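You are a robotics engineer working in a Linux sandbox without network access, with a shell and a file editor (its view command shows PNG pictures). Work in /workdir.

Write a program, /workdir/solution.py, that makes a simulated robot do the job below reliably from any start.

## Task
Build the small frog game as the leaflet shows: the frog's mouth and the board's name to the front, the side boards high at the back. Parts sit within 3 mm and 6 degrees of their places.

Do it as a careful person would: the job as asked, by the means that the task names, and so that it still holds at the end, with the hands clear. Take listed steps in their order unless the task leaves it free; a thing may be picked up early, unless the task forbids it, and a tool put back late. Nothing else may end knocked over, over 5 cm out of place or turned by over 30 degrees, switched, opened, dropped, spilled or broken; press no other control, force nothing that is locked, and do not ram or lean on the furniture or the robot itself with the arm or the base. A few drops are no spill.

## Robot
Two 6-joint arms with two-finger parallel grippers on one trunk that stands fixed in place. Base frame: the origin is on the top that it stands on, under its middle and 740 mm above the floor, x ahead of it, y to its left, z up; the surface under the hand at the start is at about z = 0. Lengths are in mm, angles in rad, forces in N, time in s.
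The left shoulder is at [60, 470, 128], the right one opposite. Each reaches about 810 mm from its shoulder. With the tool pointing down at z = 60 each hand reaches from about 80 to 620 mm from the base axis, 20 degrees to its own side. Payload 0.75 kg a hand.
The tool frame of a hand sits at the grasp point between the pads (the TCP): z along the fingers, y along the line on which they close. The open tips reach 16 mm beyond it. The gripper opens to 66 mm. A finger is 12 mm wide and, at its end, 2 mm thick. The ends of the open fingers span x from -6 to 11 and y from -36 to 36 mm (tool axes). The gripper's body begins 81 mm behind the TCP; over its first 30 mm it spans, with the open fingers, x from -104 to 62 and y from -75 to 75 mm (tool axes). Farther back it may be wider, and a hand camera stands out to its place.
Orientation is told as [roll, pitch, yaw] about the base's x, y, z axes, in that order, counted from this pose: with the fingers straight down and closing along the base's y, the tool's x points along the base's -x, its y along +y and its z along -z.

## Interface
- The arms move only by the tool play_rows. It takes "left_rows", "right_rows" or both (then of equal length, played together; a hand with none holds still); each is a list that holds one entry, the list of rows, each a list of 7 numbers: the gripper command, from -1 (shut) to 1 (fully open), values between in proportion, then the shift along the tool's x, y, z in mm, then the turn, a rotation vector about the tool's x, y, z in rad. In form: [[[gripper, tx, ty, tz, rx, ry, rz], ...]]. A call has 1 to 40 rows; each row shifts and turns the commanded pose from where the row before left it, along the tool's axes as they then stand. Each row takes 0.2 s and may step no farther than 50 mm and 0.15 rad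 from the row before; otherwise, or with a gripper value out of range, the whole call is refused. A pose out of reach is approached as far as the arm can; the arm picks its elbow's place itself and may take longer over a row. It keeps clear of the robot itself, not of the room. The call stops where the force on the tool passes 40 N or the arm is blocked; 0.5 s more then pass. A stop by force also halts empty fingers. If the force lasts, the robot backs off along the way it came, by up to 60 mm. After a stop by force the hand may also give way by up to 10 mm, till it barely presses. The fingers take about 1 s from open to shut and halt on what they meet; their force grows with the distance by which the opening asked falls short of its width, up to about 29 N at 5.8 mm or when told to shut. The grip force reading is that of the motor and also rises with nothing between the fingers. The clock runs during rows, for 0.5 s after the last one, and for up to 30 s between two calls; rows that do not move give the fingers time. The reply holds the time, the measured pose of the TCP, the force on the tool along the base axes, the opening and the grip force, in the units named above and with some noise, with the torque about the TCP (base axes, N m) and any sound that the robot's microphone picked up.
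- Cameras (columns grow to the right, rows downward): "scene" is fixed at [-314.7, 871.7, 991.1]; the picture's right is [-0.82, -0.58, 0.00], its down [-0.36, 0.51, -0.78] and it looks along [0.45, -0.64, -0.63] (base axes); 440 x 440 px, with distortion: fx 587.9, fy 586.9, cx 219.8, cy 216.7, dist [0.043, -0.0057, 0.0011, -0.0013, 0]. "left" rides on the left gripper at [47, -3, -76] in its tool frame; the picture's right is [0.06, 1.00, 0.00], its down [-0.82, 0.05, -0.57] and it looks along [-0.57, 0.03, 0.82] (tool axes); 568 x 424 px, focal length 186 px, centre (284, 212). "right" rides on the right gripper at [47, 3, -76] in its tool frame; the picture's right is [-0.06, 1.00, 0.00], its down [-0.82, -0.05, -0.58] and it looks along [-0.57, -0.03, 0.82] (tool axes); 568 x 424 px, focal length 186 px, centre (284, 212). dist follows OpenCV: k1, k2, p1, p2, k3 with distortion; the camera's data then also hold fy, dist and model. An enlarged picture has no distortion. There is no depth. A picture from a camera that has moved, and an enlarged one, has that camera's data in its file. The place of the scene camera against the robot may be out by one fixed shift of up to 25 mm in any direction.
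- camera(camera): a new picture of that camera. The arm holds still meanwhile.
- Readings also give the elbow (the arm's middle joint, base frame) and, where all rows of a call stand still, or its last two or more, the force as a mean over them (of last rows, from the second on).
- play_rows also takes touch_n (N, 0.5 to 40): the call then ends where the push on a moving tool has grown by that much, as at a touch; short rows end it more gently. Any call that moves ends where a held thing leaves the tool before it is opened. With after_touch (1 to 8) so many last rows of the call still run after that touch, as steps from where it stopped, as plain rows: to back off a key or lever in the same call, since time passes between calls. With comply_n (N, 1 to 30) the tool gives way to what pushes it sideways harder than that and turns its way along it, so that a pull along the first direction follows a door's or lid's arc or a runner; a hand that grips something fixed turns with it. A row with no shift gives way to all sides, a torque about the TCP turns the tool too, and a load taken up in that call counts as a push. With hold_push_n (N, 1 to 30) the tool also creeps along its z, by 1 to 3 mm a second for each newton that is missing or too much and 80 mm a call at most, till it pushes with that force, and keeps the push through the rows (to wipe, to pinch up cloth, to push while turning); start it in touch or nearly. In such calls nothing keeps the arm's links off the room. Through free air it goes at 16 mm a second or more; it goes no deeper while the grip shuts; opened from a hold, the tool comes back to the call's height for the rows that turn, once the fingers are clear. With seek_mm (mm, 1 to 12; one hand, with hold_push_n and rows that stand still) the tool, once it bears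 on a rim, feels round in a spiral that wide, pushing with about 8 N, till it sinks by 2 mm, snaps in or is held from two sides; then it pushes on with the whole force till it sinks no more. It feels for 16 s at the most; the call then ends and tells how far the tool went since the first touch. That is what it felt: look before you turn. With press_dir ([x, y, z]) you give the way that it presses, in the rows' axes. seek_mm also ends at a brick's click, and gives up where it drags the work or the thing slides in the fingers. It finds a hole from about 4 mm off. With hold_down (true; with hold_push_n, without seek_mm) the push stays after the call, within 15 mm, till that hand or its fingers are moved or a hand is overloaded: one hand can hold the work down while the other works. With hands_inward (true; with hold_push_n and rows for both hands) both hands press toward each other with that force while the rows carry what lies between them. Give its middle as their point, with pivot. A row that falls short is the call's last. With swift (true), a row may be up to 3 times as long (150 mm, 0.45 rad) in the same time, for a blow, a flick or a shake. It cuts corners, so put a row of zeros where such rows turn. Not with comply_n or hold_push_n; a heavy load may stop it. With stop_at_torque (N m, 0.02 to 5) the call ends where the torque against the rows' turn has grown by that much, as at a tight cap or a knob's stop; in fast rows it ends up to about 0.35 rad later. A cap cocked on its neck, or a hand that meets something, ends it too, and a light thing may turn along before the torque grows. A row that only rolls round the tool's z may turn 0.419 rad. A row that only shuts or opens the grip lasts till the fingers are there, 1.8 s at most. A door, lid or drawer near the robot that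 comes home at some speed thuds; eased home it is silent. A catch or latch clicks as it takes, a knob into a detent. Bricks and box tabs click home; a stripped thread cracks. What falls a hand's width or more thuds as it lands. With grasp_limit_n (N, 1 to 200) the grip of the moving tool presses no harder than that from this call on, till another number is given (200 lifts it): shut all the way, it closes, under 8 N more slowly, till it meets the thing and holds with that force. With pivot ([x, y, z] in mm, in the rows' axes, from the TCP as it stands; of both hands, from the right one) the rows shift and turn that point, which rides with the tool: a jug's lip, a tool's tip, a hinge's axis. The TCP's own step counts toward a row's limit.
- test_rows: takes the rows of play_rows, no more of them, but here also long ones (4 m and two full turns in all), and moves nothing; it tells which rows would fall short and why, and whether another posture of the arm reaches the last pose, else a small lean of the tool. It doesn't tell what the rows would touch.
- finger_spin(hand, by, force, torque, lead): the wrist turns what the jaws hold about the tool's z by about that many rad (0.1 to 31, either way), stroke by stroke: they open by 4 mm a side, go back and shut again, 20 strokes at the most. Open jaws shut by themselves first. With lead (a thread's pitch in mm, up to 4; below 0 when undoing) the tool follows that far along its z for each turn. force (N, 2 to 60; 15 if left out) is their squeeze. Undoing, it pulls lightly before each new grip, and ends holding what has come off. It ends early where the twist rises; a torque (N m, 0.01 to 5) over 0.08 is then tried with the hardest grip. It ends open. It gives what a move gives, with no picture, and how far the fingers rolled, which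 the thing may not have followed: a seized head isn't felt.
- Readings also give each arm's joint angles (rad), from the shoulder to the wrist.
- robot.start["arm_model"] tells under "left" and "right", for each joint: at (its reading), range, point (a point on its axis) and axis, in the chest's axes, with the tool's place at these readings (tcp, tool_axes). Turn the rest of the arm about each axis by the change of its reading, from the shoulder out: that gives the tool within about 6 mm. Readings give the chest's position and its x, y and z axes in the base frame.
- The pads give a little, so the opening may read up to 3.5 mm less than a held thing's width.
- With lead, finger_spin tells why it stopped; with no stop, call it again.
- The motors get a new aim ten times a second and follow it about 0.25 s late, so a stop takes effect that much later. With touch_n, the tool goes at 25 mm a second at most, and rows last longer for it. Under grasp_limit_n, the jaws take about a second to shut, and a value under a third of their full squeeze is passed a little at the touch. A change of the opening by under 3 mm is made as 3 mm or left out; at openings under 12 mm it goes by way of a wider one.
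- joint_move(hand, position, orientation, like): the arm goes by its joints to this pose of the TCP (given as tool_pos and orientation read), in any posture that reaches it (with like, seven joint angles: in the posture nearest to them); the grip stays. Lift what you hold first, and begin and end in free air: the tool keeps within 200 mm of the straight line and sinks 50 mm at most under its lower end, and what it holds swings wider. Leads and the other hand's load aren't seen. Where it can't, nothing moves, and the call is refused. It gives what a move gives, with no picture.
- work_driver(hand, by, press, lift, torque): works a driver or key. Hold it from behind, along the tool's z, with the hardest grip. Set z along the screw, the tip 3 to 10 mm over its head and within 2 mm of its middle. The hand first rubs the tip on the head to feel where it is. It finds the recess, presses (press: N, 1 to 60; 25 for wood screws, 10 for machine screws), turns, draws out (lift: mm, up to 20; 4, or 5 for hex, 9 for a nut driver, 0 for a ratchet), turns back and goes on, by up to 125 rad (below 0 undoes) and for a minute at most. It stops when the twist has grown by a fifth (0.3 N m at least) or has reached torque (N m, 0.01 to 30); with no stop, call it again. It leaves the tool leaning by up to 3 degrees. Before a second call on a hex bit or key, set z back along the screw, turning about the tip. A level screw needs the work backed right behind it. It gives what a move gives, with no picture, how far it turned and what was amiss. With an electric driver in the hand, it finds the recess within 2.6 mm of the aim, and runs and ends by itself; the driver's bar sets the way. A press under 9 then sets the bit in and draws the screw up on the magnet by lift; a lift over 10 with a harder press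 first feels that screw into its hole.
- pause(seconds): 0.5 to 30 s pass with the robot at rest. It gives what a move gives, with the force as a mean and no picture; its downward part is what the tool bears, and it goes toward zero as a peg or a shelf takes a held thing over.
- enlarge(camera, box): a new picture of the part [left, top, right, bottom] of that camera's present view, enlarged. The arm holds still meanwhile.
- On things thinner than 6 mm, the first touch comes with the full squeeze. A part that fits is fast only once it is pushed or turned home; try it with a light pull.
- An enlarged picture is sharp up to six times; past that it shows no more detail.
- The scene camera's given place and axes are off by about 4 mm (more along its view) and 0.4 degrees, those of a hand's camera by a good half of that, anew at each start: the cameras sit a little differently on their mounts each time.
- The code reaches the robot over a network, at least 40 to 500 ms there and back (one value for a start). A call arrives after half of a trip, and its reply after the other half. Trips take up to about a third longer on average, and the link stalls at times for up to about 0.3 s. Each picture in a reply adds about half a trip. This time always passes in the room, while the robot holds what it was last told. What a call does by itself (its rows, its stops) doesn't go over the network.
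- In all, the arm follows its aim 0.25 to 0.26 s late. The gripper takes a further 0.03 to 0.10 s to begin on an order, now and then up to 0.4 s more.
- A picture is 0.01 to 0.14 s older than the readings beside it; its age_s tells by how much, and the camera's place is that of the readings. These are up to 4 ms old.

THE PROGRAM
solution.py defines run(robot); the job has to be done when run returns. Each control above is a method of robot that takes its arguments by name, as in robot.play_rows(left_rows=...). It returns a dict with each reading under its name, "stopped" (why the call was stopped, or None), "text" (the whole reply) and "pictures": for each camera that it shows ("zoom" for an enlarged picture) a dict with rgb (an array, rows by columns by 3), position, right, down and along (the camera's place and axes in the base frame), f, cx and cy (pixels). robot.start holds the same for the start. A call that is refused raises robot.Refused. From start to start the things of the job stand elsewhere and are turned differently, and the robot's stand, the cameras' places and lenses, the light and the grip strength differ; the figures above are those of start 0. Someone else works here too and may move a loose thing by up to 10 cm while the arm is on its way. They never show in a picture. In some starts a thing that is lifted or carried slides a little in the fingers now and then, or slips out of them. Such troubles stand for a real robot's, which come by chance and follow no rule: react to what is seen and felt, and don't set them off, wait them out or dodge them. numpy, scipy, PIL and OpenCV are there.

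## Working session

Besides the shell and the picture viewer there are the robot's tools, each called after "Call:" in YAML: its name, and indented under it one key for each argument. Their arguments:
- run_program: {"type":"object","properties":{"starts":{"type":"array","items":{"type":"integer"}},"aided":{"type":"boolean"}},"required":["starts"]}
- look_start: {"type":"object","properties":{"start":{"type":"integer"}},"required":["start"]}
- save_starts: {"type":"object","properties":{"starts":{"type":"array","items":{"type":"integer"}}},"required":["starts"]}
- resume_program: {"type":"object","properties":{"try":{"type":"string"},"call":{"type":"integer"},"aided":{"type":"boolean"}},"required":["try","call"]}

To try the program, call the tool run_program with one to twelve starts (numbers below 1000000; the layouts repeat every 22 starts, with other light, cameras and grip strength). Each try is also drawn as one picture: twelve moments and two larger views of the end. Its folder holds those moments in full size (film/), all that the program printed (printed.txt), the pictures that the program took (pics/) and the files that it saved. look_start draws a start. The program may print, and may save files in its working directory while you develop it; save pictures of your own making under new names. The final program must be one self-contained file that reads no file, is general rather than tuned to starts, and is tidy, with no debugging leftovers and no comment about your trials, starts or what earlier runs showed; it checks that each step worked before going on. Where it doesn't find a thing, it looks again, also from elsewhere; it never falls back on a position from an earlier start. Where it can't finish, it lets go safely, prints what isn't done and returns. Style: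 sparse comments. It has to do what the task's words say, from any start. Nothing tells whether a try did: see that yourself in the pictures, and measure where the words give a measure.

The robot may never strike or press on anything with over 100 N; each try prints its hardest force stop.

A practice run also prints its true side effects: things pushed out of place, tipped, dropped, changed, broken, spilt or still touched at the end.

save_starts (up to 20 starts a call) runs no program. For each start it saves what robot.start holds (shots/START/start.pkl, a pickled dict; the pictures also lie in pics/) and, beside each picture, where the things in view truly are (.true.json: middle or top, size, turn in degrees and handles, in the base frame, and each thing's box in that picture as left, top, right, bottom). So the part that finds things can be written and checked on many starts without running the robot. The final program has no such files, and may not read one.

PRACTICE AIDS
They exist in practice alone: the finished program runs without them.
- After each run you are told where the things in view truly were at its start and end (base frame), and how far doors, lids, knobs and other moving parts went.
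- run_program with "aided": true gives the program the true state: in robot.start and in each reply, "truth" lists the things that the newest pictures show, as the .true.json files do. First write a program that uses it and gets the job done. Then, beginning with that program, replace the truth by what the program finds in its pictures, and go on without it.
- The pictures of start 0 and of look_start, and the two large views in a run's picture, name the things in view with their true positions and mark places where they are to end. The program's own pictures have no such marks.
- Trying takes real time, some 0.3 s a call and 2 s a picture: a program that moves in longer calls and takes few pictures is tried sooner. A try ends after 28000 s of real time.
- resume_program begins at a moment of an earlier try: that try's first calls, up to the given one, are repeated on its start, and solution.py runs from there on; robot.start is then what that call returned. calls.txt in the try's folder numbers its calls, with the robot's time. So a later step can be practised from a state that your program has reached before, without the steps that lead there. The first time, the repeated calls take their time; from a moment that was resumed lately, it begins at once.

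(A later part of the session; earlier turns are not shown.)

Call:
run_program:
  starts: [20,21,89,92,93,96,98,102,103,106,110,115]
  aided: false

```text
start 20: the program ran to its end; ended at 4638 s after 963 calls; force stops 0; side effects: none; picture: runs/044_start20/film.png
truly, at the start (base frame, mm): frog game box middle [327.0, 52.0, 44.0], turned 0.0 degrees; grooved corner post middle [446.0, -324.0, 35.0], turned 38.0 degrees; grooved corner post middle [336.0, -489.0, 35.0], turned -87.0 degrees; grooved corner post middle [87.0, -140.0, 35.0], turned 30.0 degrees; grooved corner post middle [432.0, -190.0, 35.0], turned 24.0 degrees; green name board middle [397.0, 350.0, 60.0], turned 4.0 degrees; red side board middle [400.0, 302.0, 40.0], turned 4.0 degrees; red side board middle [404.0, 254.0, 40.0], turned 4.0 degrees; green iron frog middle [230.0, -295.0, 30.0], turned -110.0 degrees; black mill stand middle [344.0, -226.0, 22.0], turned -119.0 degrees; brass paddle wheel middle [330.0, -372.0, 15.0], turned 82.0 degrees; black iron bridge middle [212.0, -140.0, 19.0], turned -136.0 degrees; black iron bridge middle [44.0, -290.0, 19.0], turned -133.0 degrees; frog game leaflet middle [642.0, 32.0, 133.0], turned -88.0 degrees; wooden board holder middle [400.0, 302.0, 10.0], turned -86.0 degrees
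truly, at the end (base frame, mm): frog game box middle [327.0, 52.0, 44.0], turned 0.0 degrees; grooved corner post middle [446.0, -324.0, 35.0], turned 38.0 degrees; grooved corner post middle [336.0, -489.0, 35.0], turned -87.0 degrees; grooved corner post middle [87.0, -140.0, 35.0], turned 30.0 degrees; grooved corner post middle [432.0, -190.0, 35.0], turned 24.0 degrees; green name board middle [397.0, 350.0, 60.0], turned 4.0 degrees; red side board middle [400.0, 302.0, 40.0], turned 4.0 degrees; red side board middle [404.0, 254.0, 40.0], turned 4.0 degrees; green iron frog middle [327.0, 60.0, 100.0], turned 0.0 degrees; black mill stand middle [326.0, -13.0, 92.0], turned -180.0 degrees; brass paddle wheel middle [326.0, -12.0, 103.0], turned 0.0 degrees; black iron bridge middle [236.0, -6.0, 81.0], turned 5.0 degrees; black iron bridge middle [418.0, -8.0, 89.0], turned 0.0 degrees; wooden board holder middle [400.0, 302.0, 10.0], turned -86.0 degrees
the bridge isn't seen in the hand
the bridge has slipped out of the hand
not found: bridge
the bridge isn't where it was
not found: bridge
the bridge isn't where it was
not found: bridge
the bridge isn't where it was
the bridge isn't where it was
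not found: bridge
the bridge isn't where it was
not found: bridge
not in place: 1 x bridge, 4 x post, 1 x name board, 2 x side board

start 21: the program ran to its end; ended at 743 s after 283 calls; force stops 0; side effects: none; picture: runs/044_start21/film.png
truly, at the start (base frame, mm): frog game box middle [361.0, -49.0, 44.0], turned -91.0 degrees; grooved corner post middle [151.0, -183.0, 35.0], turned -80.0 degrees; grooved corner post middle [227.0, -404.0, 35.0], turned 141.0 degrees; grooved corner post middle [441.0, -340.0, 35.0], turned 179.0 degrees; grooved corner post middle [419.0, -275.0, 35.0], turned 53.0 degrees; green name board middle [389.0, 255.0, 60.0], turned -11.0 degrees; red side board middle [381.0, 208.0, 40.0], turned -11.0 degrees; red side board middle [372.0, 161.0, 40.0], turned -11.0 degrees; green iron frog middle [218.0, -319.0, 30.0], turned 115.0 degrees; black mill stand middle [314.0, -292.0, 22.0], turned -84.0 degrees; brass paddle wheel middle [327.0, -468.0, 15.0], turned -83.0 degrees; black iron bridge middle [546.0, -425.0, 19.0], turned -142.0 degrees; black iron bridge middle [201.0, -511.0, 19.0], turned 157.0 degrees; wooden board holder middle [381.0, 208.0, 10.0], turned -101.0 degrees
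truly, at the end (base frame, mm): frog game box middle [361.0, -49.0, 44.0], turned -91.0 degrees; grooved corner post middle [151.0, -183.0, 35.0], turned -80.0 degrees; grooved corner post middle [227.0, -404.0, 35.0], turned 141.0 degrees; grooved corner post middle [441.0, -340.0, 35.0], turned 179.0 degrees; grooved corner post middle [419.0, -275.0, 35.0], turned 53.0 degrees; green name board middle [389.0, 255.0, 60.0], turned -11.0 degrees; red side board middle [381.0, 208.0, 40.0], turned -11.0 degrees; red side board middle [372.0, 161.0, 40.0], turned -11.0 degrees; green iron frog middle [369.0, -49.0, 100.0], turned -92.0 degrees; black mill stand middle [296.0, -48.0, 92.0], turned -91.0 degrees; brass paddle wheel middle [297.0, -47.0, 103.0], turned -91.0 degrees; black iron bridge middle [303.0, 45.0, 89.0], turned -92.0 degrees; black iron bridge middle [201.0, -511.0, 19.0], turned 157.0 degrees
no way to bring the bridge to its seat
no way to bring the bridge to its seat
no way to bring the bridge to its seat
no way to bring the bridge to its seat
no way to bring the bridge to its seat
no way to bring the bridge to its seat
no way to bring the bridge to its seat
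no way to bring the bridge to its seat
no way to bring the bridge to its seat
no way to bring the bridge to its seat
not in place: 1 x bridge, 4 x post, 1 x name board, 2 x side board

start 89: the program ran to its end; ended at 1282 s after 612 calls; force stops 0; side effects: none; picture: runs/044_start89/film.png
truly, at the start (base frame, mm): frog game box middle [325.0, 11.0, 44.0], turned -88.0 degrees; grooved corner post middle [387.0, -355.0, 35.0], turned 136.0 degrees; grooved corner post middle [347.0, -492.0, 35.0], turned -84.0 degrees; grooved corner post middle [529.0, -267.0, 35.0], turned 89.0 degrees; grooved corner post middle [299.0, -321.0, 35.0], turned 130.0 degrees; green name board middle [280.0, 364.0, 60.0], turned 1.0 degrees; red side board middle [281.0, 316.0, 40.0], turned 1.0 degrees; red side board middle [282.0, 268.0, 40.0], turned 1.0 degrees; green iron frog middle [184.0, -271.0, 30.0], turned -66.0 degrees; black mill stand middle [375.0, -244.0, 22.0], turned -91.0 degrees; brass paddle wheel middle [439.0, -422.0, 15.0], turned -26.0 degrees; black iron bridge middle [187.0, -422.0, 19.0], turned 138.0 degrees; black iron bridge middle [140.0, -111.0, 19.0], turned 107.0 degrees; wooden board holder middle [281.0, 316.0, 10.0], turned -89.0 degrees; frog game leaflet middle [611.0, 69.0, 133.0], turned -85.0 degrees
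truly, at the end (base frame, mm): frog game box middle [325.0, 11.0, 44.0], turned -88.0 degrees; grooved corner post middle [447.0, -130.0, 105.0], turned -89.0 degrees; grooved corner post middle [211.0, -136.0, 105.0], turned -178.0 degrees; grooved corner post middle [204.0, 151.0, 105.0], turned 89.0 degrees; grooved corner post middle [440.0, 156.0, 105.0], turned -178.0 degrees; green name board middle [443.0, 12.0, 124.0], turned -89.0 degrees; red side board middle [330.0, -132.0, 104.0], turned 1.0 degrees; red side board middle [323.0, 153.0, 104.0], turned 1.0 degrees; green iron frog middle [334.0, 12.0, 100.0], turned -88.0 degrees; black mill stand middle [260.0, 9.0, 92.0], turned 92.0 degrees; brass paddle wheel middle [261.0, 10.0, 103.0], turned 92.0 degrees; black iron bridge middle [268.0, -82.0, 89.0], turned 91.0 degrees; black iron bridge middle [263.0, 102.0, 89.0], turned 92.0 degrees; wooden board holder middle [281.0, 316.0, 10.0], turned -89.0 degrees
the bridge has shifted in the hand
the side board doesn't sit right
the frog game is built

start 92: the program ran to its end; ended at 1668 s after 667 calls; force stops 0; side effects: none; picture: runs/044_start92/film.png
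truly, at the start (base frame, mm): frog game box middle [278.0, 29.0, 44.0], turned -176.0 degrees; grooved corner post middle [278.0, -348.0, 35.0], turned -50.0 degrees; grooved corner post middle [366.0, -203.0, 35.0], turned 77.0 degrees; grooved corner post middle [404.0, -451.0, 35.0], turned 139.0 degrees; grooved corner post middle [428.0, -170.0, 35.0], turned 176.0 degrees; green name board middle [392.0, 355.0, 60.0], turned -3.0 degrees; red side board middle [389.0, 307.0, 40.0], turned -3.0 degrees; red side board middle [386.0, 259.0, 40.0], turned -3.0 degrees; green iron frog middle [241.0, -248.0, 30.0], turned -115.0 degrees; black mill stand middle [378.0, -301.0, 22.0], turned -147.0 degrees; brass paddle wheel middle [531.0, -455.0, 15.0], turned -108.0 degrees; black iron bridge middle [275.0, -163.0, 19.0], turned -26.0 degrees; black iron bridge middle [215.0, -444.0, 19.0], turned -21.0 degrees; wooden board holder middle [389.0, 307.0, 10.0], turned -93.0 degrees; frog game leaflet middle [624.0, -29.0, 133.0], turned -79.0 degrees
truly, at the end (base frame, mm): frog game box middle [277.0, 29.0, 44.0], turned -176.0 degrees; grooved corner post middle [429.0, -77.0, 105.0], turned 91.0 degrees; grooved corner post middle [126.0, 137.0, 105.0], turned -176.0 degrees; grooved corner post middle [144.0, -99.0, 105.0], turned -86.0 degrees; grooved corner post middle [411.0, 158.0, 105.0], turned 7.0 degrees; green name board middle [287.0, -87.0, 124.0], turned -175.0 degrees; red side board middle [135.0, 19.0, 104.0], turned -85.0 degrees; red side board middle [421.0, 40.0, 104.0], turned -86.0 degrees; green iron frog middle [277.0, 21.0, 100.0], turned -176.0 degrees; black mill stand middle [272.0, 95.0, 92.0], turned 4.0 degrees; brass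 paddle wheel middle [270.0, 95.0, 103.0], turned 4.0 degrees; black iron bridge middle [365.0, 96.0, 89.0], turned 4.0 degrees; black iron bridge middle [181.0, 82.0, 89.0], turned -176.0 degrees; wooden board holder middle [390.0, 319.0, 10.0], turned -92.0 degrees
not found: name board
the post has shifted in the hand
no way to set the paddle wheel straight
no way to set the paddle wheel straight
no way to set the paddle wheel straight
no way to set the paddle wheel straight
no way to set the paddle wheel straight
the frog game is built

start 93: the program ran to its end; ended at 1173 s after 564 calls; force stops 0; side effects: none; picture: runs/044_start93/film.png
truly, at the start (base frame, mm): frog game box middle [301.0, -15.0, 44.0], turned -91.0 degrees; grooved corner post middle [315.0, -252.0, 35.0], turned -70.0 degrees; grooved corner post middle [32.0, -98.0, 35.0], turned -166.0 degrees; grooved corner post middle [414.0, -242.0, 35.0], turned -93.0 degrees; grooved corner post middle [486.0, -233.0, 35.0], turned 150.0 degrees; green name board middle [183.0, 316.0, 60.0], turned 10.0 degrees; red side board middle [191.0, 269.0, 40.0], turned 10.0 degrees; red side board middle [200.0, 222.0, 40.0], turned 10.0 degrees; green iron frog middle [228.0, -247.0, 30.0], turned -109.0 degrees; black mill stand middle [266.0, -455.0, 22.0], turned -83.0 degrees; brass paddle wheel middle [162.0, -347.0, 15.0], turned -66.0 degrees; black iron bridge middle [100.0, -95.0, 19.0], turned -15.0 degrees; black iron bridge middle [349.0, -378.0, 19.0], turned -114.0 degrees; wooden board holder middle [191.0, 269.0, 10.0], turned -80.0 degrees
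truly, at the end (base frame, mm): frog game box middle [301.0, -15.0, 44.0], turned -91.0 degrees; grooved corner post middle [417.0, -159.0, 105.0], turned 179.0 degrees; grooved corner post middle [421.0, 126.0, 105.0], turned -90.0 degrees; grooved corner post middle [185.0, 130.0, 105.0], turned -93.0 degrees; grooved corner post middle [180.0, -156.0, 105.0], turned 0.0 degrees; green name board middle [419.0, -17.0, 124.0], turned -91.0 degrees; red side board middle [300.0, -157.0, 104.0], turned -1.0 degrees; red side board middle [304.0, 127.0, 104.0], turned -1.0 degrees; green iron frog middle [309.0, -16.0, 100.0], turned -91.0 degrees; black mill stand middle [235.0, -13.0, 92.0], turned -91.0 degrees; brass paddle wheel middle [235.0, -14.0, 103.0], turned 89.0 degrees; black iron bridge middle [239.0, -105.0, 89.0], turned 88.0 degrees; black iron bridge middle [242.0, 78.0, 89.0], turned 88.0 degrees; wooden board holder middle [190.0, 272.0, 10.0], turned -79.0 degrees
the frog won't go in
the frog game is built

start 96: the program ran to its end; ended at 1428 s after 611 calls; force stops 0; side effects: none; picture: runs/044_start96/film.png
truly, at the start (base frame, mm): frog game box middle [357.0, 25.0, 44.0], turned -92.0 degrees; grooved corner post middle [283.0, -358.0, 35.0], turned -77.0 degrees; grooved corner post middle [122.0, -166.0, 35.0], turned -45.0 degrees; grooved corner post middle [541.0, -458.0, 35.0], turned -52.0 degrees; grooved corner post middle [464.0, -480.0, 35.0], turned 136.0 degrees; green name board middle [300.0, 350.0, 60.0], turned -20.0 degrees; red side board middle [284.0, 305.0, 40.0], turned -20.0 degrees; red side board middle [267.0, 260.0, 40.0], turned -20.0 degrees; green iron frog middle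 [323.0, -262.0, 30.0], turned -105.0 degrees; black mill stand middle [410.0, -292.0, 22.0], turned 93.0 degrees; brass paddle wheel middle [175.0, -308.0, 15.0], turned 13.0 degrees; black iron bridge middle [221.0, -412.0, 19.0], turned -54.0 degrees; black iron bridge middle [493.0, -265.0, 19.0], turned -2.0 degrees; wooden board holder middle [284.0, 305.0, 10.0], turned -110.0 degrees; frog game leaflet middle [645.0, 108.0, 133.0], turned -89.0 degrees
truly, at the end (base frame, mm): frog game box middle [357.0, 25.0, 44.0], turned -92.0 degrees; grooved corner post middle [245.0, 173.0, 105.0], turned 88.0 degrees; grooved corner post middle [481.0, 163.0, 105.0], turned -91.0 degrees; grooved corner post middle [233.0, -112.0, 105.0], turned -92.0 degrees; grooved corner post middle [469.0, -122.0, 105.0], turned 176.0 degrees; green name board middle [475.0, 20.0, 124.0], turned -92.0 degrees; red side board middle [350.0, -117.0, 104.0], turned -2.0 degrees; red side board middle [364.0, 167.0, 104.0], turned -2.0 degrees; green iron frog middle [365.0, 26.0, 100.0], turned -92.0 degrees; black mill stand middle [291.0, 28.0, 92.0], turned -92.0 degrees; brass paddle wheel middle [291.0, 29.0, 103.0], turned -92.0 degrees; black iron bridge middle [293.0, -64.0, 89.0], turned 87.0 degrees; black iron bridge middle [300.0, 120.0, 89.0], turned 87.0 degrees; wooden board holder middle [284.0, 305.0, 10.0], turned -110.0 degrees
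not found: name board
the frog has shifted in the hand
the frog has shifted in the hand
the side board has shifted in the hand
the frog game is built

start 98: the program ran to its end; ended at 1250 s after 548 calls; force stops 0; side effects: none; picture: runs/044_start98/film.png
truly, at the start (base frame, mm): frog game box middle [333.0, 31.0, 44.0], turned -92.0 degrees; grooved corner post middle [547.0, -371.0, 35.0], turned 42.0 degrees; grooved corner post middle [488.0, -446.0, 35.0], turned -14.0 degrees; grooved corner post middle [519.0, -140.0, 35.0], turned 173.0 degrees; grooved corner post middle [222.0, -228.0, 35.0], turned -43.0 degrees; green name board middle [337.0, 341.0, 60.0], turned -19.0 degrees; red side board middle [321.0, 296.0, 40.0], turned -19.0 degrees; red side board middle [306.0, 251.0, 40.0], turned -19.0 degrees; green iron frog middle [367.0, -219.0, 30.0], turned 119.0 degrees; black mill stand middle [461.0, -321.0, 22.0], turned -5.0 degrees; brass paddle wheel middle [225.0, -328.0, 15.0], turned 77.0 degrees; black iron bridge middle [238.0, -486.0, 19.0], turned 163.0 degrees; black iron bridge middle [130.0, -228.0, 19.0], turned 89.0 degrees; wooden board holder middle [321.0, 296.0, 10.0], turned -109.0 degrees; frog game leaflet middle [651.0, 45.0, 133.0], turned -91.0 degrees
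truly, at the end (base frame, mm): frog game box middle [333.0, 31.0, 44.0], turned -92.0 degrees; grooved corner post middle [209.0, -107.0, 105.0], turned -2.0 degrees; grooved corner post middle [456.0, 170.0, 105.0], turned -87.0 degrees; grooved corner post middle [220.0, 178.0, 105.0], turned 177.0 degrees; grooved corner post middle [445.0, -116.0, 105.0], turned 178.0 degrees; green name board middle [451.0, 26.0, 124.0], turned -92.0 degrees; red side board middle [326.0, -112.0, 104.0], turned -2.0 degrees; red side board middle [338.0, 173.0, 104.0], turned -2.0 degrees; green iron frog middle [341.0, 30.0, 100.0], turned -92.0 degrees; black mill stand middle [267.0, 33.0, 92.0], turned -92.0 degrees; brass paddle wheel middle [267.0, 33.0, 103.0], turned -92.0 degrees; black iron bridge middle [269.0, -58.0, 89.0], turned -92.0 degrees; black iron bridge middle [276.0, 126.0, 89.0], turned -92.0 degrees; wooden board holder middle [321.0, 297.0, 10.0], turned -109.0 degrees
the frog game is built

start 102: the program ran to its end; ended at 1201 s after 518 calls; force stops 0; side effects: none; picture: runs/044_start102/film.png
truly, at the start (base frame, mm): frog game box middle [318.0, 60.0, 44.0], turned 87.0 degrees; grooved corner post middle [93.0, -250.0, 35.0], turned 23.0 degrees; grooved corner post middle [356.0, -257.0, 35.0], turned 144.0 degrees; grooved corner post middle [356.0, -422.0, 35.0], turned 117.0 degrees; grooved corner post middle [101.0, -167.0, 35.0], turned 63.0 degrees; green name board middle [361.0, 398.0, 60.0], turned 2.0 degrees; red side board middle [362.0, 350.0, 40.0], turned 2.0 degrees; red side board middle [364.0, 302.0, 40.0], turned 2.0 degrees; green iron frog middle [231.0, -196.0, 30.0], turned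 -92.0 degrees; black mill stand middle [256.0, -410.0, 22.0], turned 78.0 degrees; brass paddle wheel middle [335.0, -349.0, 15.0], turned -62.0 degrees; black iron bridge middle [255.0, -300.0, 19.0], turned -118.0 degrees; black iron bridge middle [449.0, -233.0, 19.0], turned 79.0 degrees; frog game leaflet middle [637.0, 156.0, 133.0], turned -97.0 degrees; wooden board holder middle [362.0, 350.0, 10.0], turned -88.0 degrees
truly, at the end (base frame, mm): frog game box middle [318.0, 60.0, 44.0], turned 87.0 degrees; grooved corner post middle [193.0, -77.0, 105.0], turned 90.0 degrees; grooved corner post middle [206.0, 208.0, 105.0], turned -93.0 degrees; grooved corner post middle [429.0, -88.0, 105.0], turned -93.0 degrees; grooved corner post middle [442.0, 197.0, 105.0], turned 84.0 degrees; green name board middle [200.0, 66.0, 124.0], turned 87.0 degrees; red side board middle [312.0, -82.0, 104.0], turned 177.0 degrees; red side board middle [323.0, 203.0, 104.0], turned 177.0 degrees; green iron frog middle [310.0, 60.0, 100.0], turned 87.0 degrees; black mill stand middle [382.0, 56.0, 92.0], turned -92.0 degrees; brass paddle wheel middle [383.0, 56.0, 103.0], turned -92.0 degrees; black iron bridge middle [373.0, -35.0, 89.0], turned 88.0 degrees; black iron bridge middle [382.0, 149.0, 89.0], turned 87.0 degrees; wooden board holder middle [362.0, 356.0, 10.0], turned -88.0 degrees
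the frog game is built

start 103: the program ran to its end; ended at 1229 s after 548 calls; force stops 0; side effects: none; picture: runs/044_start103/film.png
truly, at the start (base frame, mm): frog game box middle [345.0, -36.0, 44.0], turned -93.0 degrees; grooved corner post middle [223.0, -253.0, 35.0], turned -31.0 degrees; grooved corner post middle [188.0, -452.0, 35.0], turned 123.0 degrees; grooved corner post middle [538.0, -419.0, 35.0], turned -126.0 degrees; grooved corner post middle [443.0, -435.0, 35.0], turned 117.0 degrees; green name board middle [268.0, 275.0, 60.0], turned -9.0 degrees; red side board middle [260.0, 228.0, 40.0], turned -9.0 degrees; red side board middle [253.0, 180.0, 40.0], turned -9.0 degrees; green iron frog middle [284.0, -353.0, 30.0], turned -92.0 degrees; black mill stand middle [321.0, -267.0, 22.0], turned -172.0 degrees; brass paddle wheel middle [430.0, -277.0, 15.0], turned -150.0 degrees; black iron bridge middle [204.0, -378.0, 19.0], turned 177.0 degrees; black iron bridge middle [626.0, -284.0, 19.0], turned -95.0 degrees; wooden board holder middle [260.0, 228.0, 10.0], turned -99.0 degrees; frog game leaflet middle [654.0, 40.0, 133.0], turned -85.0 degrees
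truly, at the end (base frame, mm): frog game box middle [345.0, -36.0, 44.0], turned -93.0 degrees; grooved corner post middle [235.0, 113.0, 105.0], turned -96.0 degrees; grooved corner post middle [220.0, -172.0, 105.0], turned -93.0 degrees; grooved corner post middle [456.0, -185.0, 105.0], turned 86.0 degrees; grooved corner post middle [471.0, 101.0, 105.0], turned 87.0 degrees; green name board middle [463.0, -43.0, 124.0], turned -93.0 degrees; red side board middle [338.0, -178.0, 104.0], turned -3.0 degrees; red side board middle [353.0, 106.0, 104.0], turned -3.0 degrees; green iron frog middle [353.0, -37.0, 100.0], turned -93.0 degrees; black mill stand middle [280.0, -32.0, 92.0], turned 87.0 degrees; brass paddle wheel middle [279.0, -32.0, 103.0], turned -93.0 degrees; black iron bridge middle [281.0, -124.0, 89.0], turned 87.0 degrees; black iron bridge middle [291.0, 60.0, 89.0], turned -93.0 degrees; wooden board holder middle [260.0, 227.0, 10.0], turned -99.0 degrees
the side board doesn't sit right
the frog game is built

start 106: the program ran to its end; ended at 1009 s after 535 calls; force stops 0; side effects: none; picture: runs/044_start106/film.png
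truly, at the start (base frame, mm): frog game box middle [343.0, 7.0, 44.0], turned -86.0 degrees; grooved corner post middle [514.0, -382.0, 35.0], turned -27.0 degrees; grooved corner post middle [382.0, -410.0, 35.0], turned -132.0 degrees; grooved corner post middle [633.0, -315.0, 35.0], turned 20.0 degrees; grooved corner post middle [507.0, -304.0, 35.0], turned 166.0 degrees; green name board middle [341.0, 334.0, 60.0], turned -2.0 degrees; red side board middle [340.0, 286.0, 40.0], turned -2.0 degrees; red side board middle [338.0, 238.0, 40.0], turned -2.0 degrees; green iron frog middle [285.0, -251.0, 30.0], turned -128.0 degrees; black mill stand middle [225.0, -414.0, 22.0], turned -5.0 degrees; brass paddle wheel middle [287.0, -348.0, 15.0], turned 173.0 degrees; black iron bridge middle [93.0, -123.0, 19.0], turned 47.0 degrees; black iron bridge middle [397.0, -281.0, 19.0], turned 24.0 degrees; wooden board holder middle [340.0, 286.0, 10.0], turned -92.0 degrees; frog game leaflet middle [655.0, -1.0, 133.0], turned -92.0 degrees
truly, at the end (base frame, mm): frog game box middle [343.0, 7.0, 44.0], turned -86.0 degrees; grooved corner post middle [470.0, -128.0, 105.0], turned -176.0 degrees; grooved corner post middle [215.0, 141.0, 105.0], turned -177.0 degrees; grooved corner post middle [235.0, -144.0, 105.0], turned 4.0 degrees; grooved corner post middle [451.0, 157.0, 105.0], turned -86.0 degrees; green name board middle [460.0, 14.0, 124.0], turned -86.0 degrees; red side board middle [354.0, -136.0, 104.0], turned 4.0 degrees; red side board middle [334.0, 149.0, 104.0], turned 4.0 degrees; green iron frog middle [351.0, 7.0, 100.0], turned -86.0 degrees; black mill stand middle [277.0, 2.0, 92.0], turned -86.0 degrees; brass paddle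 wheel middle [277.0, 4.0, 103.0], turned -86.0 degrees; black iron bridge middle [276.0, 95.0, 89.0], turned 94.0 degrees; black iron bridge middle [289.0, -89.0, 89.0], turned 94.0 degrees; wooden board holder middle [339.0, 290.0, 10.0], turned -92.0 degrees
the frog game is built

start 110: the program ran to its end; ended at 1185 s after 570 calls; force stops 0; side effects: none; picture: runs/044_start110/film.png
truly, at the start (base frame, mm): frog game box middle [247.0, 73.0, 44.0], turned -83.0 degrees; grooved corner post middle [391.0, -274.0, 35.0], turned 93.0 degrees; grooved corner post middle [294.0, -349.0, 35.0], turned -101.0 degrees; grooved corner post middle [347.0, -326.0, 35.0], turned 46.0 degrees; grooved corner post middle [49.0, -306.0, 35.0], turned -89.0 degrees; green name board middle [311.0, 398.0, 60.0], turned 20.0 degrees; red side board middle [328.0, 353.0, 40.0], turned 20.0 degrees; red side board middle [344.0, 308.0, 40.0], turned 20.0 degrees; green iron frog middle [303.0, -185.0, 30.0], turned -58.0 degrees; black mill stand middle [467.0, -374.0, 22.0], turned 150.0 degrees; brass paddle wheel middle [477.0, -235.0, 15.0], turned -145.0 degrees; black iron bridge middle [170.0, -218.0, 19.0], turned 119.0 degrees; black iron bridge middle [165.0, -360.0, 19.0], turned 20.0 degrees; frog game leaflet middle [591.0, 104.0, 133.0], turned -85.0 degrees; wooden board holder middle [328.0, 353.0, 10.0], turned -70.0 degrees
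truly, at the end (base frame, mm): frog game box middle [247.0, 73.0, 44.0], turned -83.0 degrees; grooved corner post middle [147.0, -83.0, 105.0], turned 95.0 degrees; grooved corner post middle [381.0, -56.0, 105.0], turned 7.0 degrees; grooved corner post middle [348.0, 228.0, 105.0], turned -83.0 degrees; grooved corner post middle [113.0, 201.0, 105.0], turned -174.0 degrees; green name board middle [365.0, 86.0, 124.0], turned -83.0 degrees; red side board middle [230.0, 214.0, 104.0], turned 7.0 degrees; red side board middle [265.0, -69.0, 104.0], turned 7.0 degrees; green iron frog middle [255.0, 73.0, 100.0], turned -84.0 degrees; black mill stand middle [182.0, 64.0, 92.0], turned -83.0 degrees; brass paddle wheel middle [181.0, 65.0, 103.0], turned -83.0 degrees; black iron bridge middle [177.0, 156.0, 89.0], turned 97.0 degrees; black iron bridge middle [198.0, -25.0, 89.0], turned -83.0 degrees; wooden board holder middle [326.0, 356.0, 10.0], turned -70.0 degrees
the frog won't go in
the frog has shifted in the hand
the frog game is built

start 115: the program ran to its end; ended at 1005 s after 486 calls; force stops 0; side effects: none; picture: runs/044_start115/film.png
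truly, at the start (base frame, mm): frog game box middle [301.0, -15.0, 44.0], turned -91.0 degrees; grooved corner post middle [315.0, -252.0, 35.0], turned -70.0 degrees; grooved corner post middle [32.0, -98.0, 35.0], turned -166.0 degrees; grooved corner post middle [414.0, -242.0, 35.0], turned -93.0 degrees; grooved corner post middle [486.0, -233.0, 35.0], turned 150.0 degrees; green name board middle [183.0, 316.0, 60.0], turned 10.0 degrees; red side board middle [191.0, 269.0, 40.0], turned 10.0 degrees; red side board middle [200.0, 222.0, 40.0], turned 10.0 degrees; green iron frog middle [228.0, -247.0, 30.0], turned -109.0 degrees; black mill stand middle [266.0, -455.0, 22.0], turned -83.0 degrees; brass paddle wheel middle [162.0, -347.0, 15.0], turned -66.0 degrees; black iron bridge middle [100.0, -95.0, 19.0], turned -15.0 degrees; black iron bridge middle [349.0, -378.0, 19.0], turned -114.0 degrees; wooden board holder middle [191.0, 269.0, 10.0], turned -80.0 degrees
truly, at the end (base frame, mm): frog game box middle [301.0, -15.0, 44.0], turned -91.0 degrees; grooved corner post middle [417.0, -160.0, 105.0], turned 179.0 degrees; grooved corner post middle [421.0, 126.0, 105.0], turned -88.0 degrees; grooved corner post middle [185.0, 130.0, 105.0], turned -94.0 degrees; grooved corner post middle [180.0, -155.0, 105.0], turned 89.0 degrees; green name board middle [419.0, -18.0, 124.0], turned -91.0 degrees; red side board middle [304.0, 127.0, 104.0], turned -1.0 degrees; red side board middle [298.0, -157.0, 104.0], turned -1.0 degrees; green iron frog middle [309.0, -15.0, 100.0], turned -91.0 degrees; black mill stand middle [235.0, -13.0, 92.0], turned -91.0 degrees; brass paddle wheel middle [235.0, -13.0, 103.0], turned 89.0 degrees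; black iron bridge middle [239.0, -106.0, 89.0], turned 89.0 degrees; black iron bridge middle [243.0, 79.0, 89.0], turned 89.0 degrees; wooden board holder middle [191.0, 269.0, 10.0], turned -80.0 degrees
the board has shifted in the hand
the frog game is built
```

```bash
cd /workdir && ls runs/044_start20 runs/044_start21 && ls runs/044_start20/pics | wc -l
```

```text
runs/044_start20:
calls.txt
film
film.png
pics
printed.txt
solution.py

runs/044_start21:
calls.txt
film
film.png
pics
printed.txt
solution.py
790
```

View /workdir/runs/044_start20/film.png

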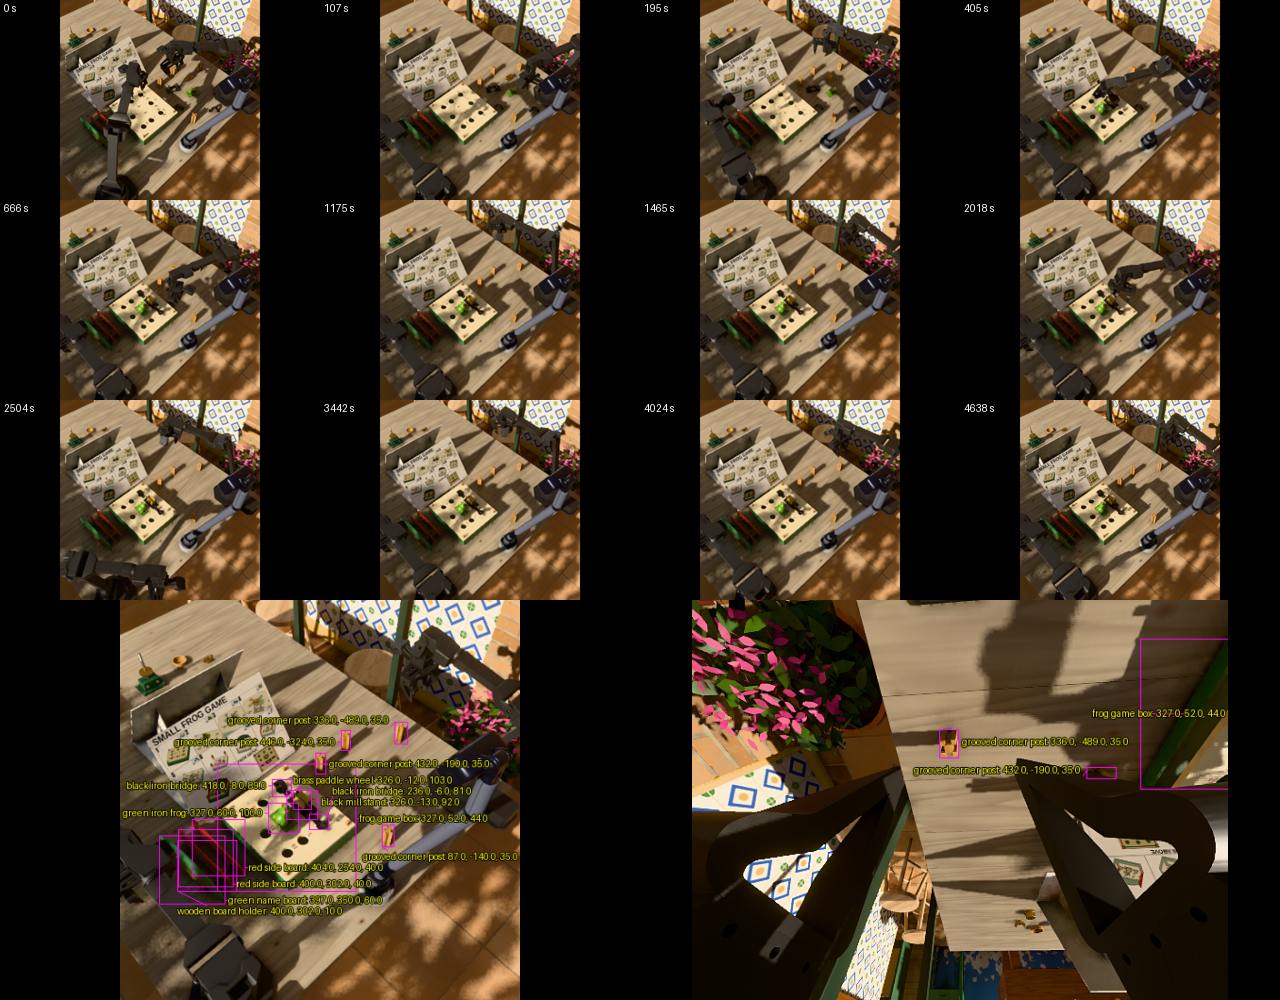

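View /workdir/runs/044_start21/film.png

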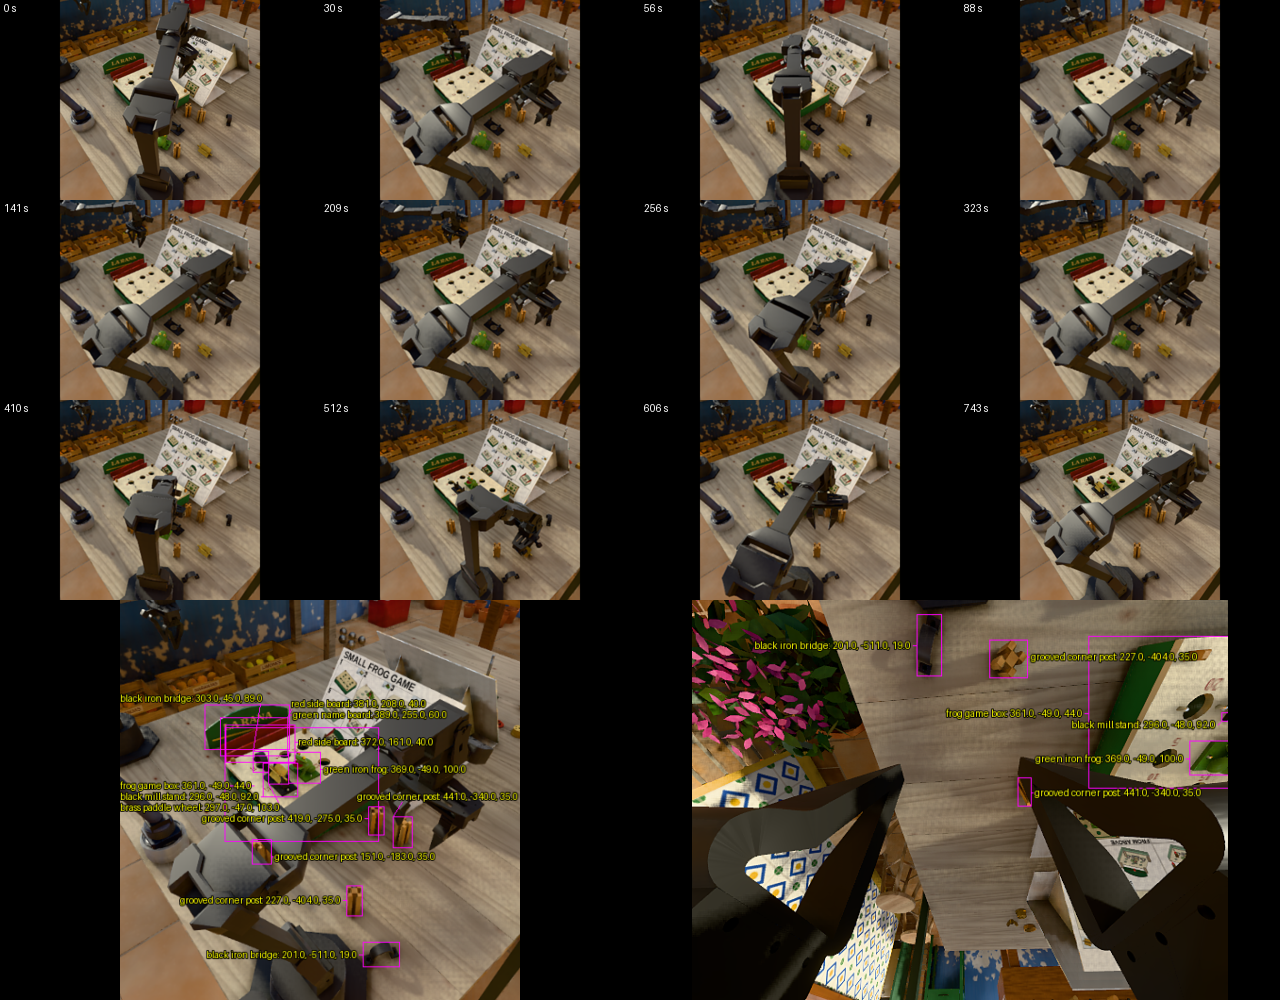

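```bash
cd /workdir && cat src/f_plan.py
```

```text
# ---------------------------------------------------------------- planning

APPROACH, HOVER = 70.0, 30.0
AIM = turn(-7 * DEG * EY) @ EZ
WAY_COST = np.array([1.0, 1.0, 1.0, 0.5, 0.5, 0.35])
LOOKS = np.array([turn(EZ * a) @ turn(EY * tilt * DEG) @ turn(EZ * (roll - a)) @ DOWN
                  for tilt, n in ((0, 1), (14, 6), (28, 12), (42, 18), (56, 24), (68, 24))
                  for a in np.arange(n) * 2 * np.pi / n for roll in np.arange(16) * np.pi / 8])


class Thing:
    """Something in the room; it may ride on a carrier, which is an arm or the box."""

    def __init__(self, kind, T=None, carrier=None):
        self.kind, self.seat, self.grasp = kind, None, None
        self.put(T, carrier)

    def put(self, T, carrier=None):
        self.carrier = carrier
        self.local = T if carrier is None else inverse(carrier.T) @ T

    @property
    def T(self):
        return self.local if self.carrier is None else self.carrier.T @ self.local

    @property
    def width(self):
        return self.grasp.width

    @property
    def fallen(self):
        return lean_of(self.T) > 0.3 and not isinstance(self.carrier, Arm)

    @property
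    def grasps(self):
        return self.kind.rescues(self.T) if self.fallen else self.kind.grasps

    def moved(self, off):
        """Its pose after this small step about its middle."""
        middle = pose(p=self.kind.shape.middle)
        return self.T @ middle @ step(off) @ inverse(middle)

    @property
    def hold(self):
        return Route(0, self.carrier, Grasp(inverse(self.local), self.width, self.grasp.opening, firm=self.grasp.firm))


class Route:
    """An arm's grasp and the pose that it takes the part to: a seat, a stop on the way, or the taker's hand."""

    def __init__(self, cost, arm, grasp, goal=None, seat=None, taker=None):
        self.cost, self.arm, self.grasp, self.goal, self.seat, self.taker = cost, arm, grasp, goal, seat, taker


def cheapest(routes):
    return min((r for r in routes if r and r.cost < np.inf), key=lambda r: r.cost, default=None)


def on_tips(rest, grasp):
    """A part's resting pose, raised if the fingers that hold it would reach lower than it."""
    return shifted(rest, max(2 - apply(rest @ grasp.T, hand(FULL_OPEN).corners)[:, 2].min(), 0) * EZ)


class Planner:
    """Knows where things are, and finds grasps, stops on the way, viewpoints and free paths."""

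    def __init__(self, robot):
        self.arms = [Arm(robot, "left"), Arm(robot, "right")]
        self.box = Calibration(self.arms)
        self.fixed = [(POLE, np.eye(4))] + [(FOOT, flat(*arm.shoulder[:2])) for arm in self.arms]
        self.body = Room(self.fixed)
        self.things = [Thing(kind) for kind, seats in STEPS for _ in seats] + [Thing(BOX, self.box.T, self.box)]
        self.unseen, self.failures = [], []

    def partner(self, arm):
        return self.arms[arm is self.arms[0]]

    def nearest(self, point):
        return min(self.arms, key=lambda arm: np.linalg.norm(point - arm.shoulder))

    def load(self, arm):
        return next((t for t in self.things if t.carrier is arm), None)

    def known(self, *skip):
        return [t for t in self.things if t.local is not None and t not in skip]

    def loose(self):
        return [t for t in self.known() if t.kind.tint and t.seat is None]

    def room(self, *skip, extra=()):
        sides = [(BEYOND, flat(0, y)) for y in (0, -1780)]
        return Room([*self.fixed, *sides, *((t.kind.bulk, t.T) for t in self.known(*skip)), *self.unseen, *extra])

    @staticmethod
    def clearance(arm, room, T, width, cargo=None):
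        """cargo: a shape and its pose in the tool's frame."""
        (gripper, _), (_, fore), (_, upper) = arm.bodies(T, width)
        least = room.clearance(LINK, fore, room.clearance(gripper, T))
        least = min(least, LINK.distance(apply(inverse(upper) @ T, gripper.skin)).min() - 10, arm.leeway(T, gripper))
        if cargo:
            shape, C = cargo[0], T @ cargo[1]
            own = LINK.distance(apply(inverse(upper) @ C, shape.skin)).min()
            least = min(own, room.clearance(shape, C, least))
        return least

    def strain(self, arm, room, T, opening, rise, strict=True):
        """How awkward it is to come to the tool pose T, and to rise from it; infinite if it can't be done."""
        if T[2, 2] > -0.6:
            return np.inf
        poses = [T, shifted(T, rise * EZ), backed(T, APPROACH), backed(T, APPROACH / 2)]
        slack = min(arm.slack(P) for P in poses[:3])
        if slack < (0.17 if strict else 0.03):
            return np.inf
        least = 30
        for P in poses:
            least = min(least, self.clearance(arm, room, P, opening))
            if least < (3 if strict else 0.5):
                return np.inf
        grazing = max((T @ arm.mount)[2, 2] + 0.7, 0)
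        cramped = 50 - self.body.clearance(hand(FULL_OPEN), T, 50, table=False)
        failed = sum(each is arm and near(T, F, 20, 0.2) for each, F in self.failures)
        return (8 * max(0.5 - slack, 0) + 0.15 * max(12 - least, 0) + 6 * (1 + T[2, 2]) + 8 * grazing
                + 0.1 * cramped + 6 * failed)

    def holds(self, grasps, T, room, rise, strict, release=False):
        """The arms that can hold a part at T by one of these grasps."""
        routes = [Route(g.cost + self.strain(arm, room, T @ g.T, g.width + 12 if release else g.opening, rise, strict),
                        arm, g, T) for arm in self.arms for g in grasps]
        return sorted((r for r in routes if r.cost < np.inf), key=lambda r: r.cost)

    def onward(self, part, seats, holds, strict=True):
        """The best way on from one of these holds: to a seat, else to where another grasp can take over."""
        kind, room = part.kind, self.room(part)
        goals = [(self.box.T @ seat @ flat(0, 0, 0, 2 * np.pi * k / kind.turns), seat)
                 for seat in seats for k in range(kind.turns)]
        rise = kind.depth + HOVER
        routes = [Route(h.cost + self.strain(h.arm, room, goal @ h.grasp.T, h.grasp.width + 12, rise, strict),
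                        h.arm, h.grasp, goal, seat) for h in holds if h.grasp.firm for goal, seat in goals]
        best = cheapest(routes)
        if not holds or best and best.cost < 16:
            return best
        firm = [g for g in kind.grasps if g.firm]
        takers = sorted((r for goal, _ in goals for r in self.holds(firm, goal, room, rise, strict, True)),
                        key=lambda r: r.cost)
        if kind in BOARDS:
            best = cheapest([best, self.handover(part, room, holds, takers, strict)])
            if best or strict or not takers:
                return best
            return self.handover(part, room, holds, [Route(g.cost, self.partner(takers[0].arm), g) for g in firm], strict)
        return cheapest([best, self.stopover(self.stops(part, room), room, holds, takers, strict)])

    def best_move(self, parts, seats):
        """One of these parts and its route to one of these seats, the seat farthest from the parts first."""
        held = {t: [t.hold] for t in parts if t.carrier in self.arms}
        shoulder = self.nearest(np.mean([t.T[:3, 3] for t in parts], axis=0)).shoulder
        for strict in (False,) if held else (True, False):
            holds = held or {t: self.holds(t.kind.grasps, t.T, self.room(t), 30, strict) for t in parts}
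            for seat in sorted(seats, key=lambda seat: -np.linalg.norm((self.box.T @ seat)[:3, 3] - shoulder)):
                moves = [(route, t) for t in holds if (route := self.onward(t, [seat], holds[t], strict))]
                if moves:
                    return min(moves, key=lambda move: move[0].cost)
        return None

    def next_move(self, kind, seats):
        """The route and the part to move next: one of this kind, or else one that is in its way."""
        loose = self.loose()
        held = [t for t in loose if t.carrier in self.arms]
        parts = [t for t in held or loose if t.kind is kind]
        ready = [t for t in parts if not t.fallen]
        if move := ready and self.best_move(ready, seats):
            return move
        for part in held or [t for t in parts if t.fallen]:
            if route := self.aside(part):
                return route, part
        pairs = [(part, other) for part in parts for other in loose if other is not part and not held]
        for part, other in sorted(pairs, key=lambda p: np.linalg.norm((p[0].T - p[1].T)[:3, 3]))[:4]:
            counts = [len(self.holds(part.grasps, part.T, self.room(part, t), 30, False)) for t in (other, None)]
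            if counts[0] > counts[1] and (route := self.aside(other)):
                return route, other
        return None

    def aside(self, part):
        """A route that stands a part up in a roomy place, or first lays it so that it can be stood up."""
        if part.kind in BOARDS:
            return None
        room, held, grasps = self.room(part), part.carrier in self.arms, part.grasps
        holds = [part.hold] if held else self.holds(grasps, part.T, room, 30, False)
        best = [g for g in grasps if not part.fallen or g.cost < min(other.cost for other in grasps) + 3]
        routes = []
        for h in [h for h in holds if held or h.grasp in best][:4]:
            stops = self.stops(part, room, 40, on_tips(part.kind.laid(h.grasp.T[:3, 2], SET_TILT), h.grasp))
            routes += [Route(h.cost + self.strain(h.arm, room, T @ h.grasp.T, h.grasp.width + 12, HOVER, False),
                             h.arm, h.grasp, T)
                       for poses in itertools.islice(stops, 200) for T in poses
                       if held or part.fallen or not near(T, part.T, 100, np.pi)]
        if (route := cheapest(routes)) or not part.fallen:
            return route
        holds = sorted((Route(h.cost - h.grasp.cost, h.arm, h.grasp) for h in holds), key=lambda h: h.cost)
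        takers = [Route(g.cost, arm, g) for g in best for arm in self.arms]
        return self.stopover(self.stops(part, room, 40, part.kind.laid(-part.T[2, :3])), room, holds[:3], takers, False)

    def stops(self, part, room, gap=8, rest=np.eye(4)):
        """Free poses on the box's top and on the table where the part can rest, those between the arms first."""
        base, box, upright = part.kind.bulk.corners[part.kind.bulk.corners[:, 2] < 0.1], self.box.T, lean_of(rest) < 0.01
        turns = part.kind.turns if upright else 1
        spots = [apply(box, (x, y, 0)) for x in np.arange(-138, 139, 23) for y in np.arange(-112, 113, 22.4) if upright]
        spots += [np.array([x, y, 0.0]) for x in range(90, 500, 50) for y in range(-400, 401, 50)]
        for spot in sorted(spots, key=lambda p: np.hypot(0.3 * (p[0] - 170), p[1])):
            for yaw in np.arange(12 // turns) * np.pi / 6:
                T = flat(*spot, yaw) @ rest
                feet = apply(inverse(box) @ T, base)[:, :2]
                if spot[2] and ((np.abs(feet) > (152, 127)).any()
                                or np.linalg.norm(feet[:, None] - HOLES, axis=2).min() < 21):
                    continue
                if room.clearance(part.kind.bulk, shifted(T, 9 * EZ), gap + 1, table=False) > gap:
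                    yield [T @ flat(0, 0, 0, 2 * np.pi * k / turns) for k in range(turns)]

    def stopover(self, stops, room, holds, takers, strict):
        routes = []
        for poses in itertools.islice(stops, 400 if holds and takers else 0):
            bring = cheapest(Route(h.cost + self.strain(h.arm, room, T @ h.grasp.T, h.grasp.width + 12, HOVER, strict),
                                   h.arm, h.grasp, T) for h in holds[:8] for T in poses)
            if bring:
                bring.cost += 10 + min(t.cost + self.strain(t.arm, room, T @ t.grasp.T, t.grasp.opening, 30, strict)
                                       for t in takers[:16] for T in poses)
            if bring and bring.cost < np.inf:
                routes.append(bring)
                if len(routes) > 12:
                    break
        return cheapest(routes)

    def handover(self, part, room, holds, takers, strict):
        places = [flat(x, y, z, s * yaw * DEG) @ pose(turn(EY * pitch)) for z in (200, 240) for x in (200, 260, 320)
                  for y in (-60, 0, 60) for yaw in (90, 60, 120) for s in (1, -1)
                  for pitch in ((0, 0.4, -0.4) if part.carrier in self.arms else (0,))]
        places = [T for T in places if room.clearance(part.kind.bulk, T) > 25]
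        pairs = [(h, t) for h in holds for t in takers if h.arm is not t.arm]
        routes = []

        @functools.cache
        def strains(route):
            return np.array([self.strain(route.arm, room, T @ route.grasp.T, 30, 0, strict) for T in places])

        for h, t in sorted(pairs, key=lambda p: p[0].cost + p[1].cost):
            apart = min(Room([(hand(30), backed(h.grasp.T, a))]).clearance(hand(30), backed(t.grasp.T, b), table=False)
                        for a, b in ((0, 0), (0, APPROACH), (APPROACH, 0)))
            if apart < (25 if strict else 13):
                continue
            for T, cost in zip(places, strains(h) + strains(t) + max(25 - apart, 0)):
                if cost < np.inf and self.clearance(
                        t.arm, Room(h.arm.bodies(T @ h.grasp.T, 30)), T @ t.grasp.T, 30) > min(apart - 1, 18):
                    routes.append(Route(10 + h.cost + t.cost + cost, h.arm, h.grasp, T, taker=t))
            if len(routes) > 20:
                break
        return cheapest(routes)

    def viewpoint(self, arm, target, distance, wish, subject=None):
        """A free tool pose whose camera has the target in plain sight ahead; wish gives each orientation's cost."""
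        partner = self.partner(arm)
        room = self.room(extra=partner.bodies())
        blockers = [(t.kind.bulk, t.T) for t in self.known(subject)] + partner.bodies()[1:]
        now, choices = arm.q, []
        for R, scale in itertools.product(LOOKS, (1, 1.25)):
            T = pose(R, target - R @ (arm.mount[:3, 3] + AIM * distance * scale))
            slack = arm.slack(T)
            if slack > 0.12:
                effort = np.abs(joints(arm.shoulder, T) - now) @ WAY_COST
                choices.append((wish(R) + 0.1 * effort + scale + max(0.4 - slack, 0), T))
        for _, T in sorted(choices, key=lambda c: c[0]):
            eye = apply(T, arm.mount[:3, 3])
            if not any(shape.hides(apply(inverse(W), [target]), apply(inverse(W), eye), 0)[0] for shape, W in blockers):
                if self.clearance(arm, room, T, FULL_OPEN) > 28:
                    return T
        return None

    def path(self, arm, goal):
        """Tool poses along straight lines in joint space, round the obstacles by way of raised poses."""
        load, shoulder = self.load(arm), arm.shoulder
        cargo = load and (load.kind.bulk, load.local)
        width = max(arm.width, arm.opening)
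        room = self.room(load, extra=self.partner(arm).bodies())
        ends = [arm.T, goal]
        leeway = [self.clearance(arm, room, T, width, cargo) - 1.5 for T in ends]
        nodes = [joints(shoulder, T) for T in ends]
        for T in ends:
            inward = unit((shoulder - T[:3, 3]) * (1, 1, 0))
            for up, pull in itertools.product((0, 40, 90, 150, 220), (0, 70, 160, -90)):
                q = joints(shoulder, shifted(T, up * EZ + pull * inward))
                nodes += [np.clip(q, JOINT_LOW + 0.1, JOINT_HIGH - 0.1)] if up or pull else []
        nodes += [np.array([swing, lift, 1.5, 0, 1.6, roll]) for swing in np.linspace(nodes[0][0], nodes[1][0], 3)
                  for lift in (-0.45, 0) for roll in np.linspace(nodes[0][5], nodes[1][5], 3)]
        nodes = np.array(nodes)

        def stretch(i, j, pace):
            change = nodes[j] - nodes[i]
            length = np.linalg.norm(np.diff([forward(shoulder, nodes[i] + change * t)[:3, 3]
                                             for t in (0, 0.5, 1)], axis=0), axis=1).sum()
            n = int(max(length / pace, np.abs(change).max() * 290 / pace)) + 1
            return [forward(shoulder, nodes[i] + change * t) for t in eased(n)]

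        def free(T, wish):
            margin = min(wish, *(gap + wish / 72 * np.linalg.norm(T[:3, 3] - end[:3, 3]) for gap, end in zip(leeway, ends)))
            return self.clearance(arm, room, T, width, cargo) > margin

        for wish in (28, 18, 11, 6)[not load:]:
            cost = np.abs(nodes[:, None] - nodes) @ WAY_COST + 0.25
            cost[:, [i for i in range(2, len(nodes)) if not free(forward(shoulder, nodes[i]), wish)]] = 0
            passed = set()
            for _ in range(150):
                before = dijkstra(cost, indices=0, return_predecessors=True)[1]
                if before[1] < 0:
                    break
                legs = [(before[1], 1)]
                while legs[0][0]:
                    legs.insert(0, (before[legs[0][0]], legs[0][0]))
                for leg in legs:
                    if leg not in passed and not all(free(T, wish) for T in stretch(*leg, wish)):
                        cost[leg] = 0
                        break
                    passed.add(leg)
                else:
                    return [T for leg in legs for T in stretch(*leg, 24 if load else 32)]
        raise Unreachable(f"no free way for the {arm.side} arm")
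```

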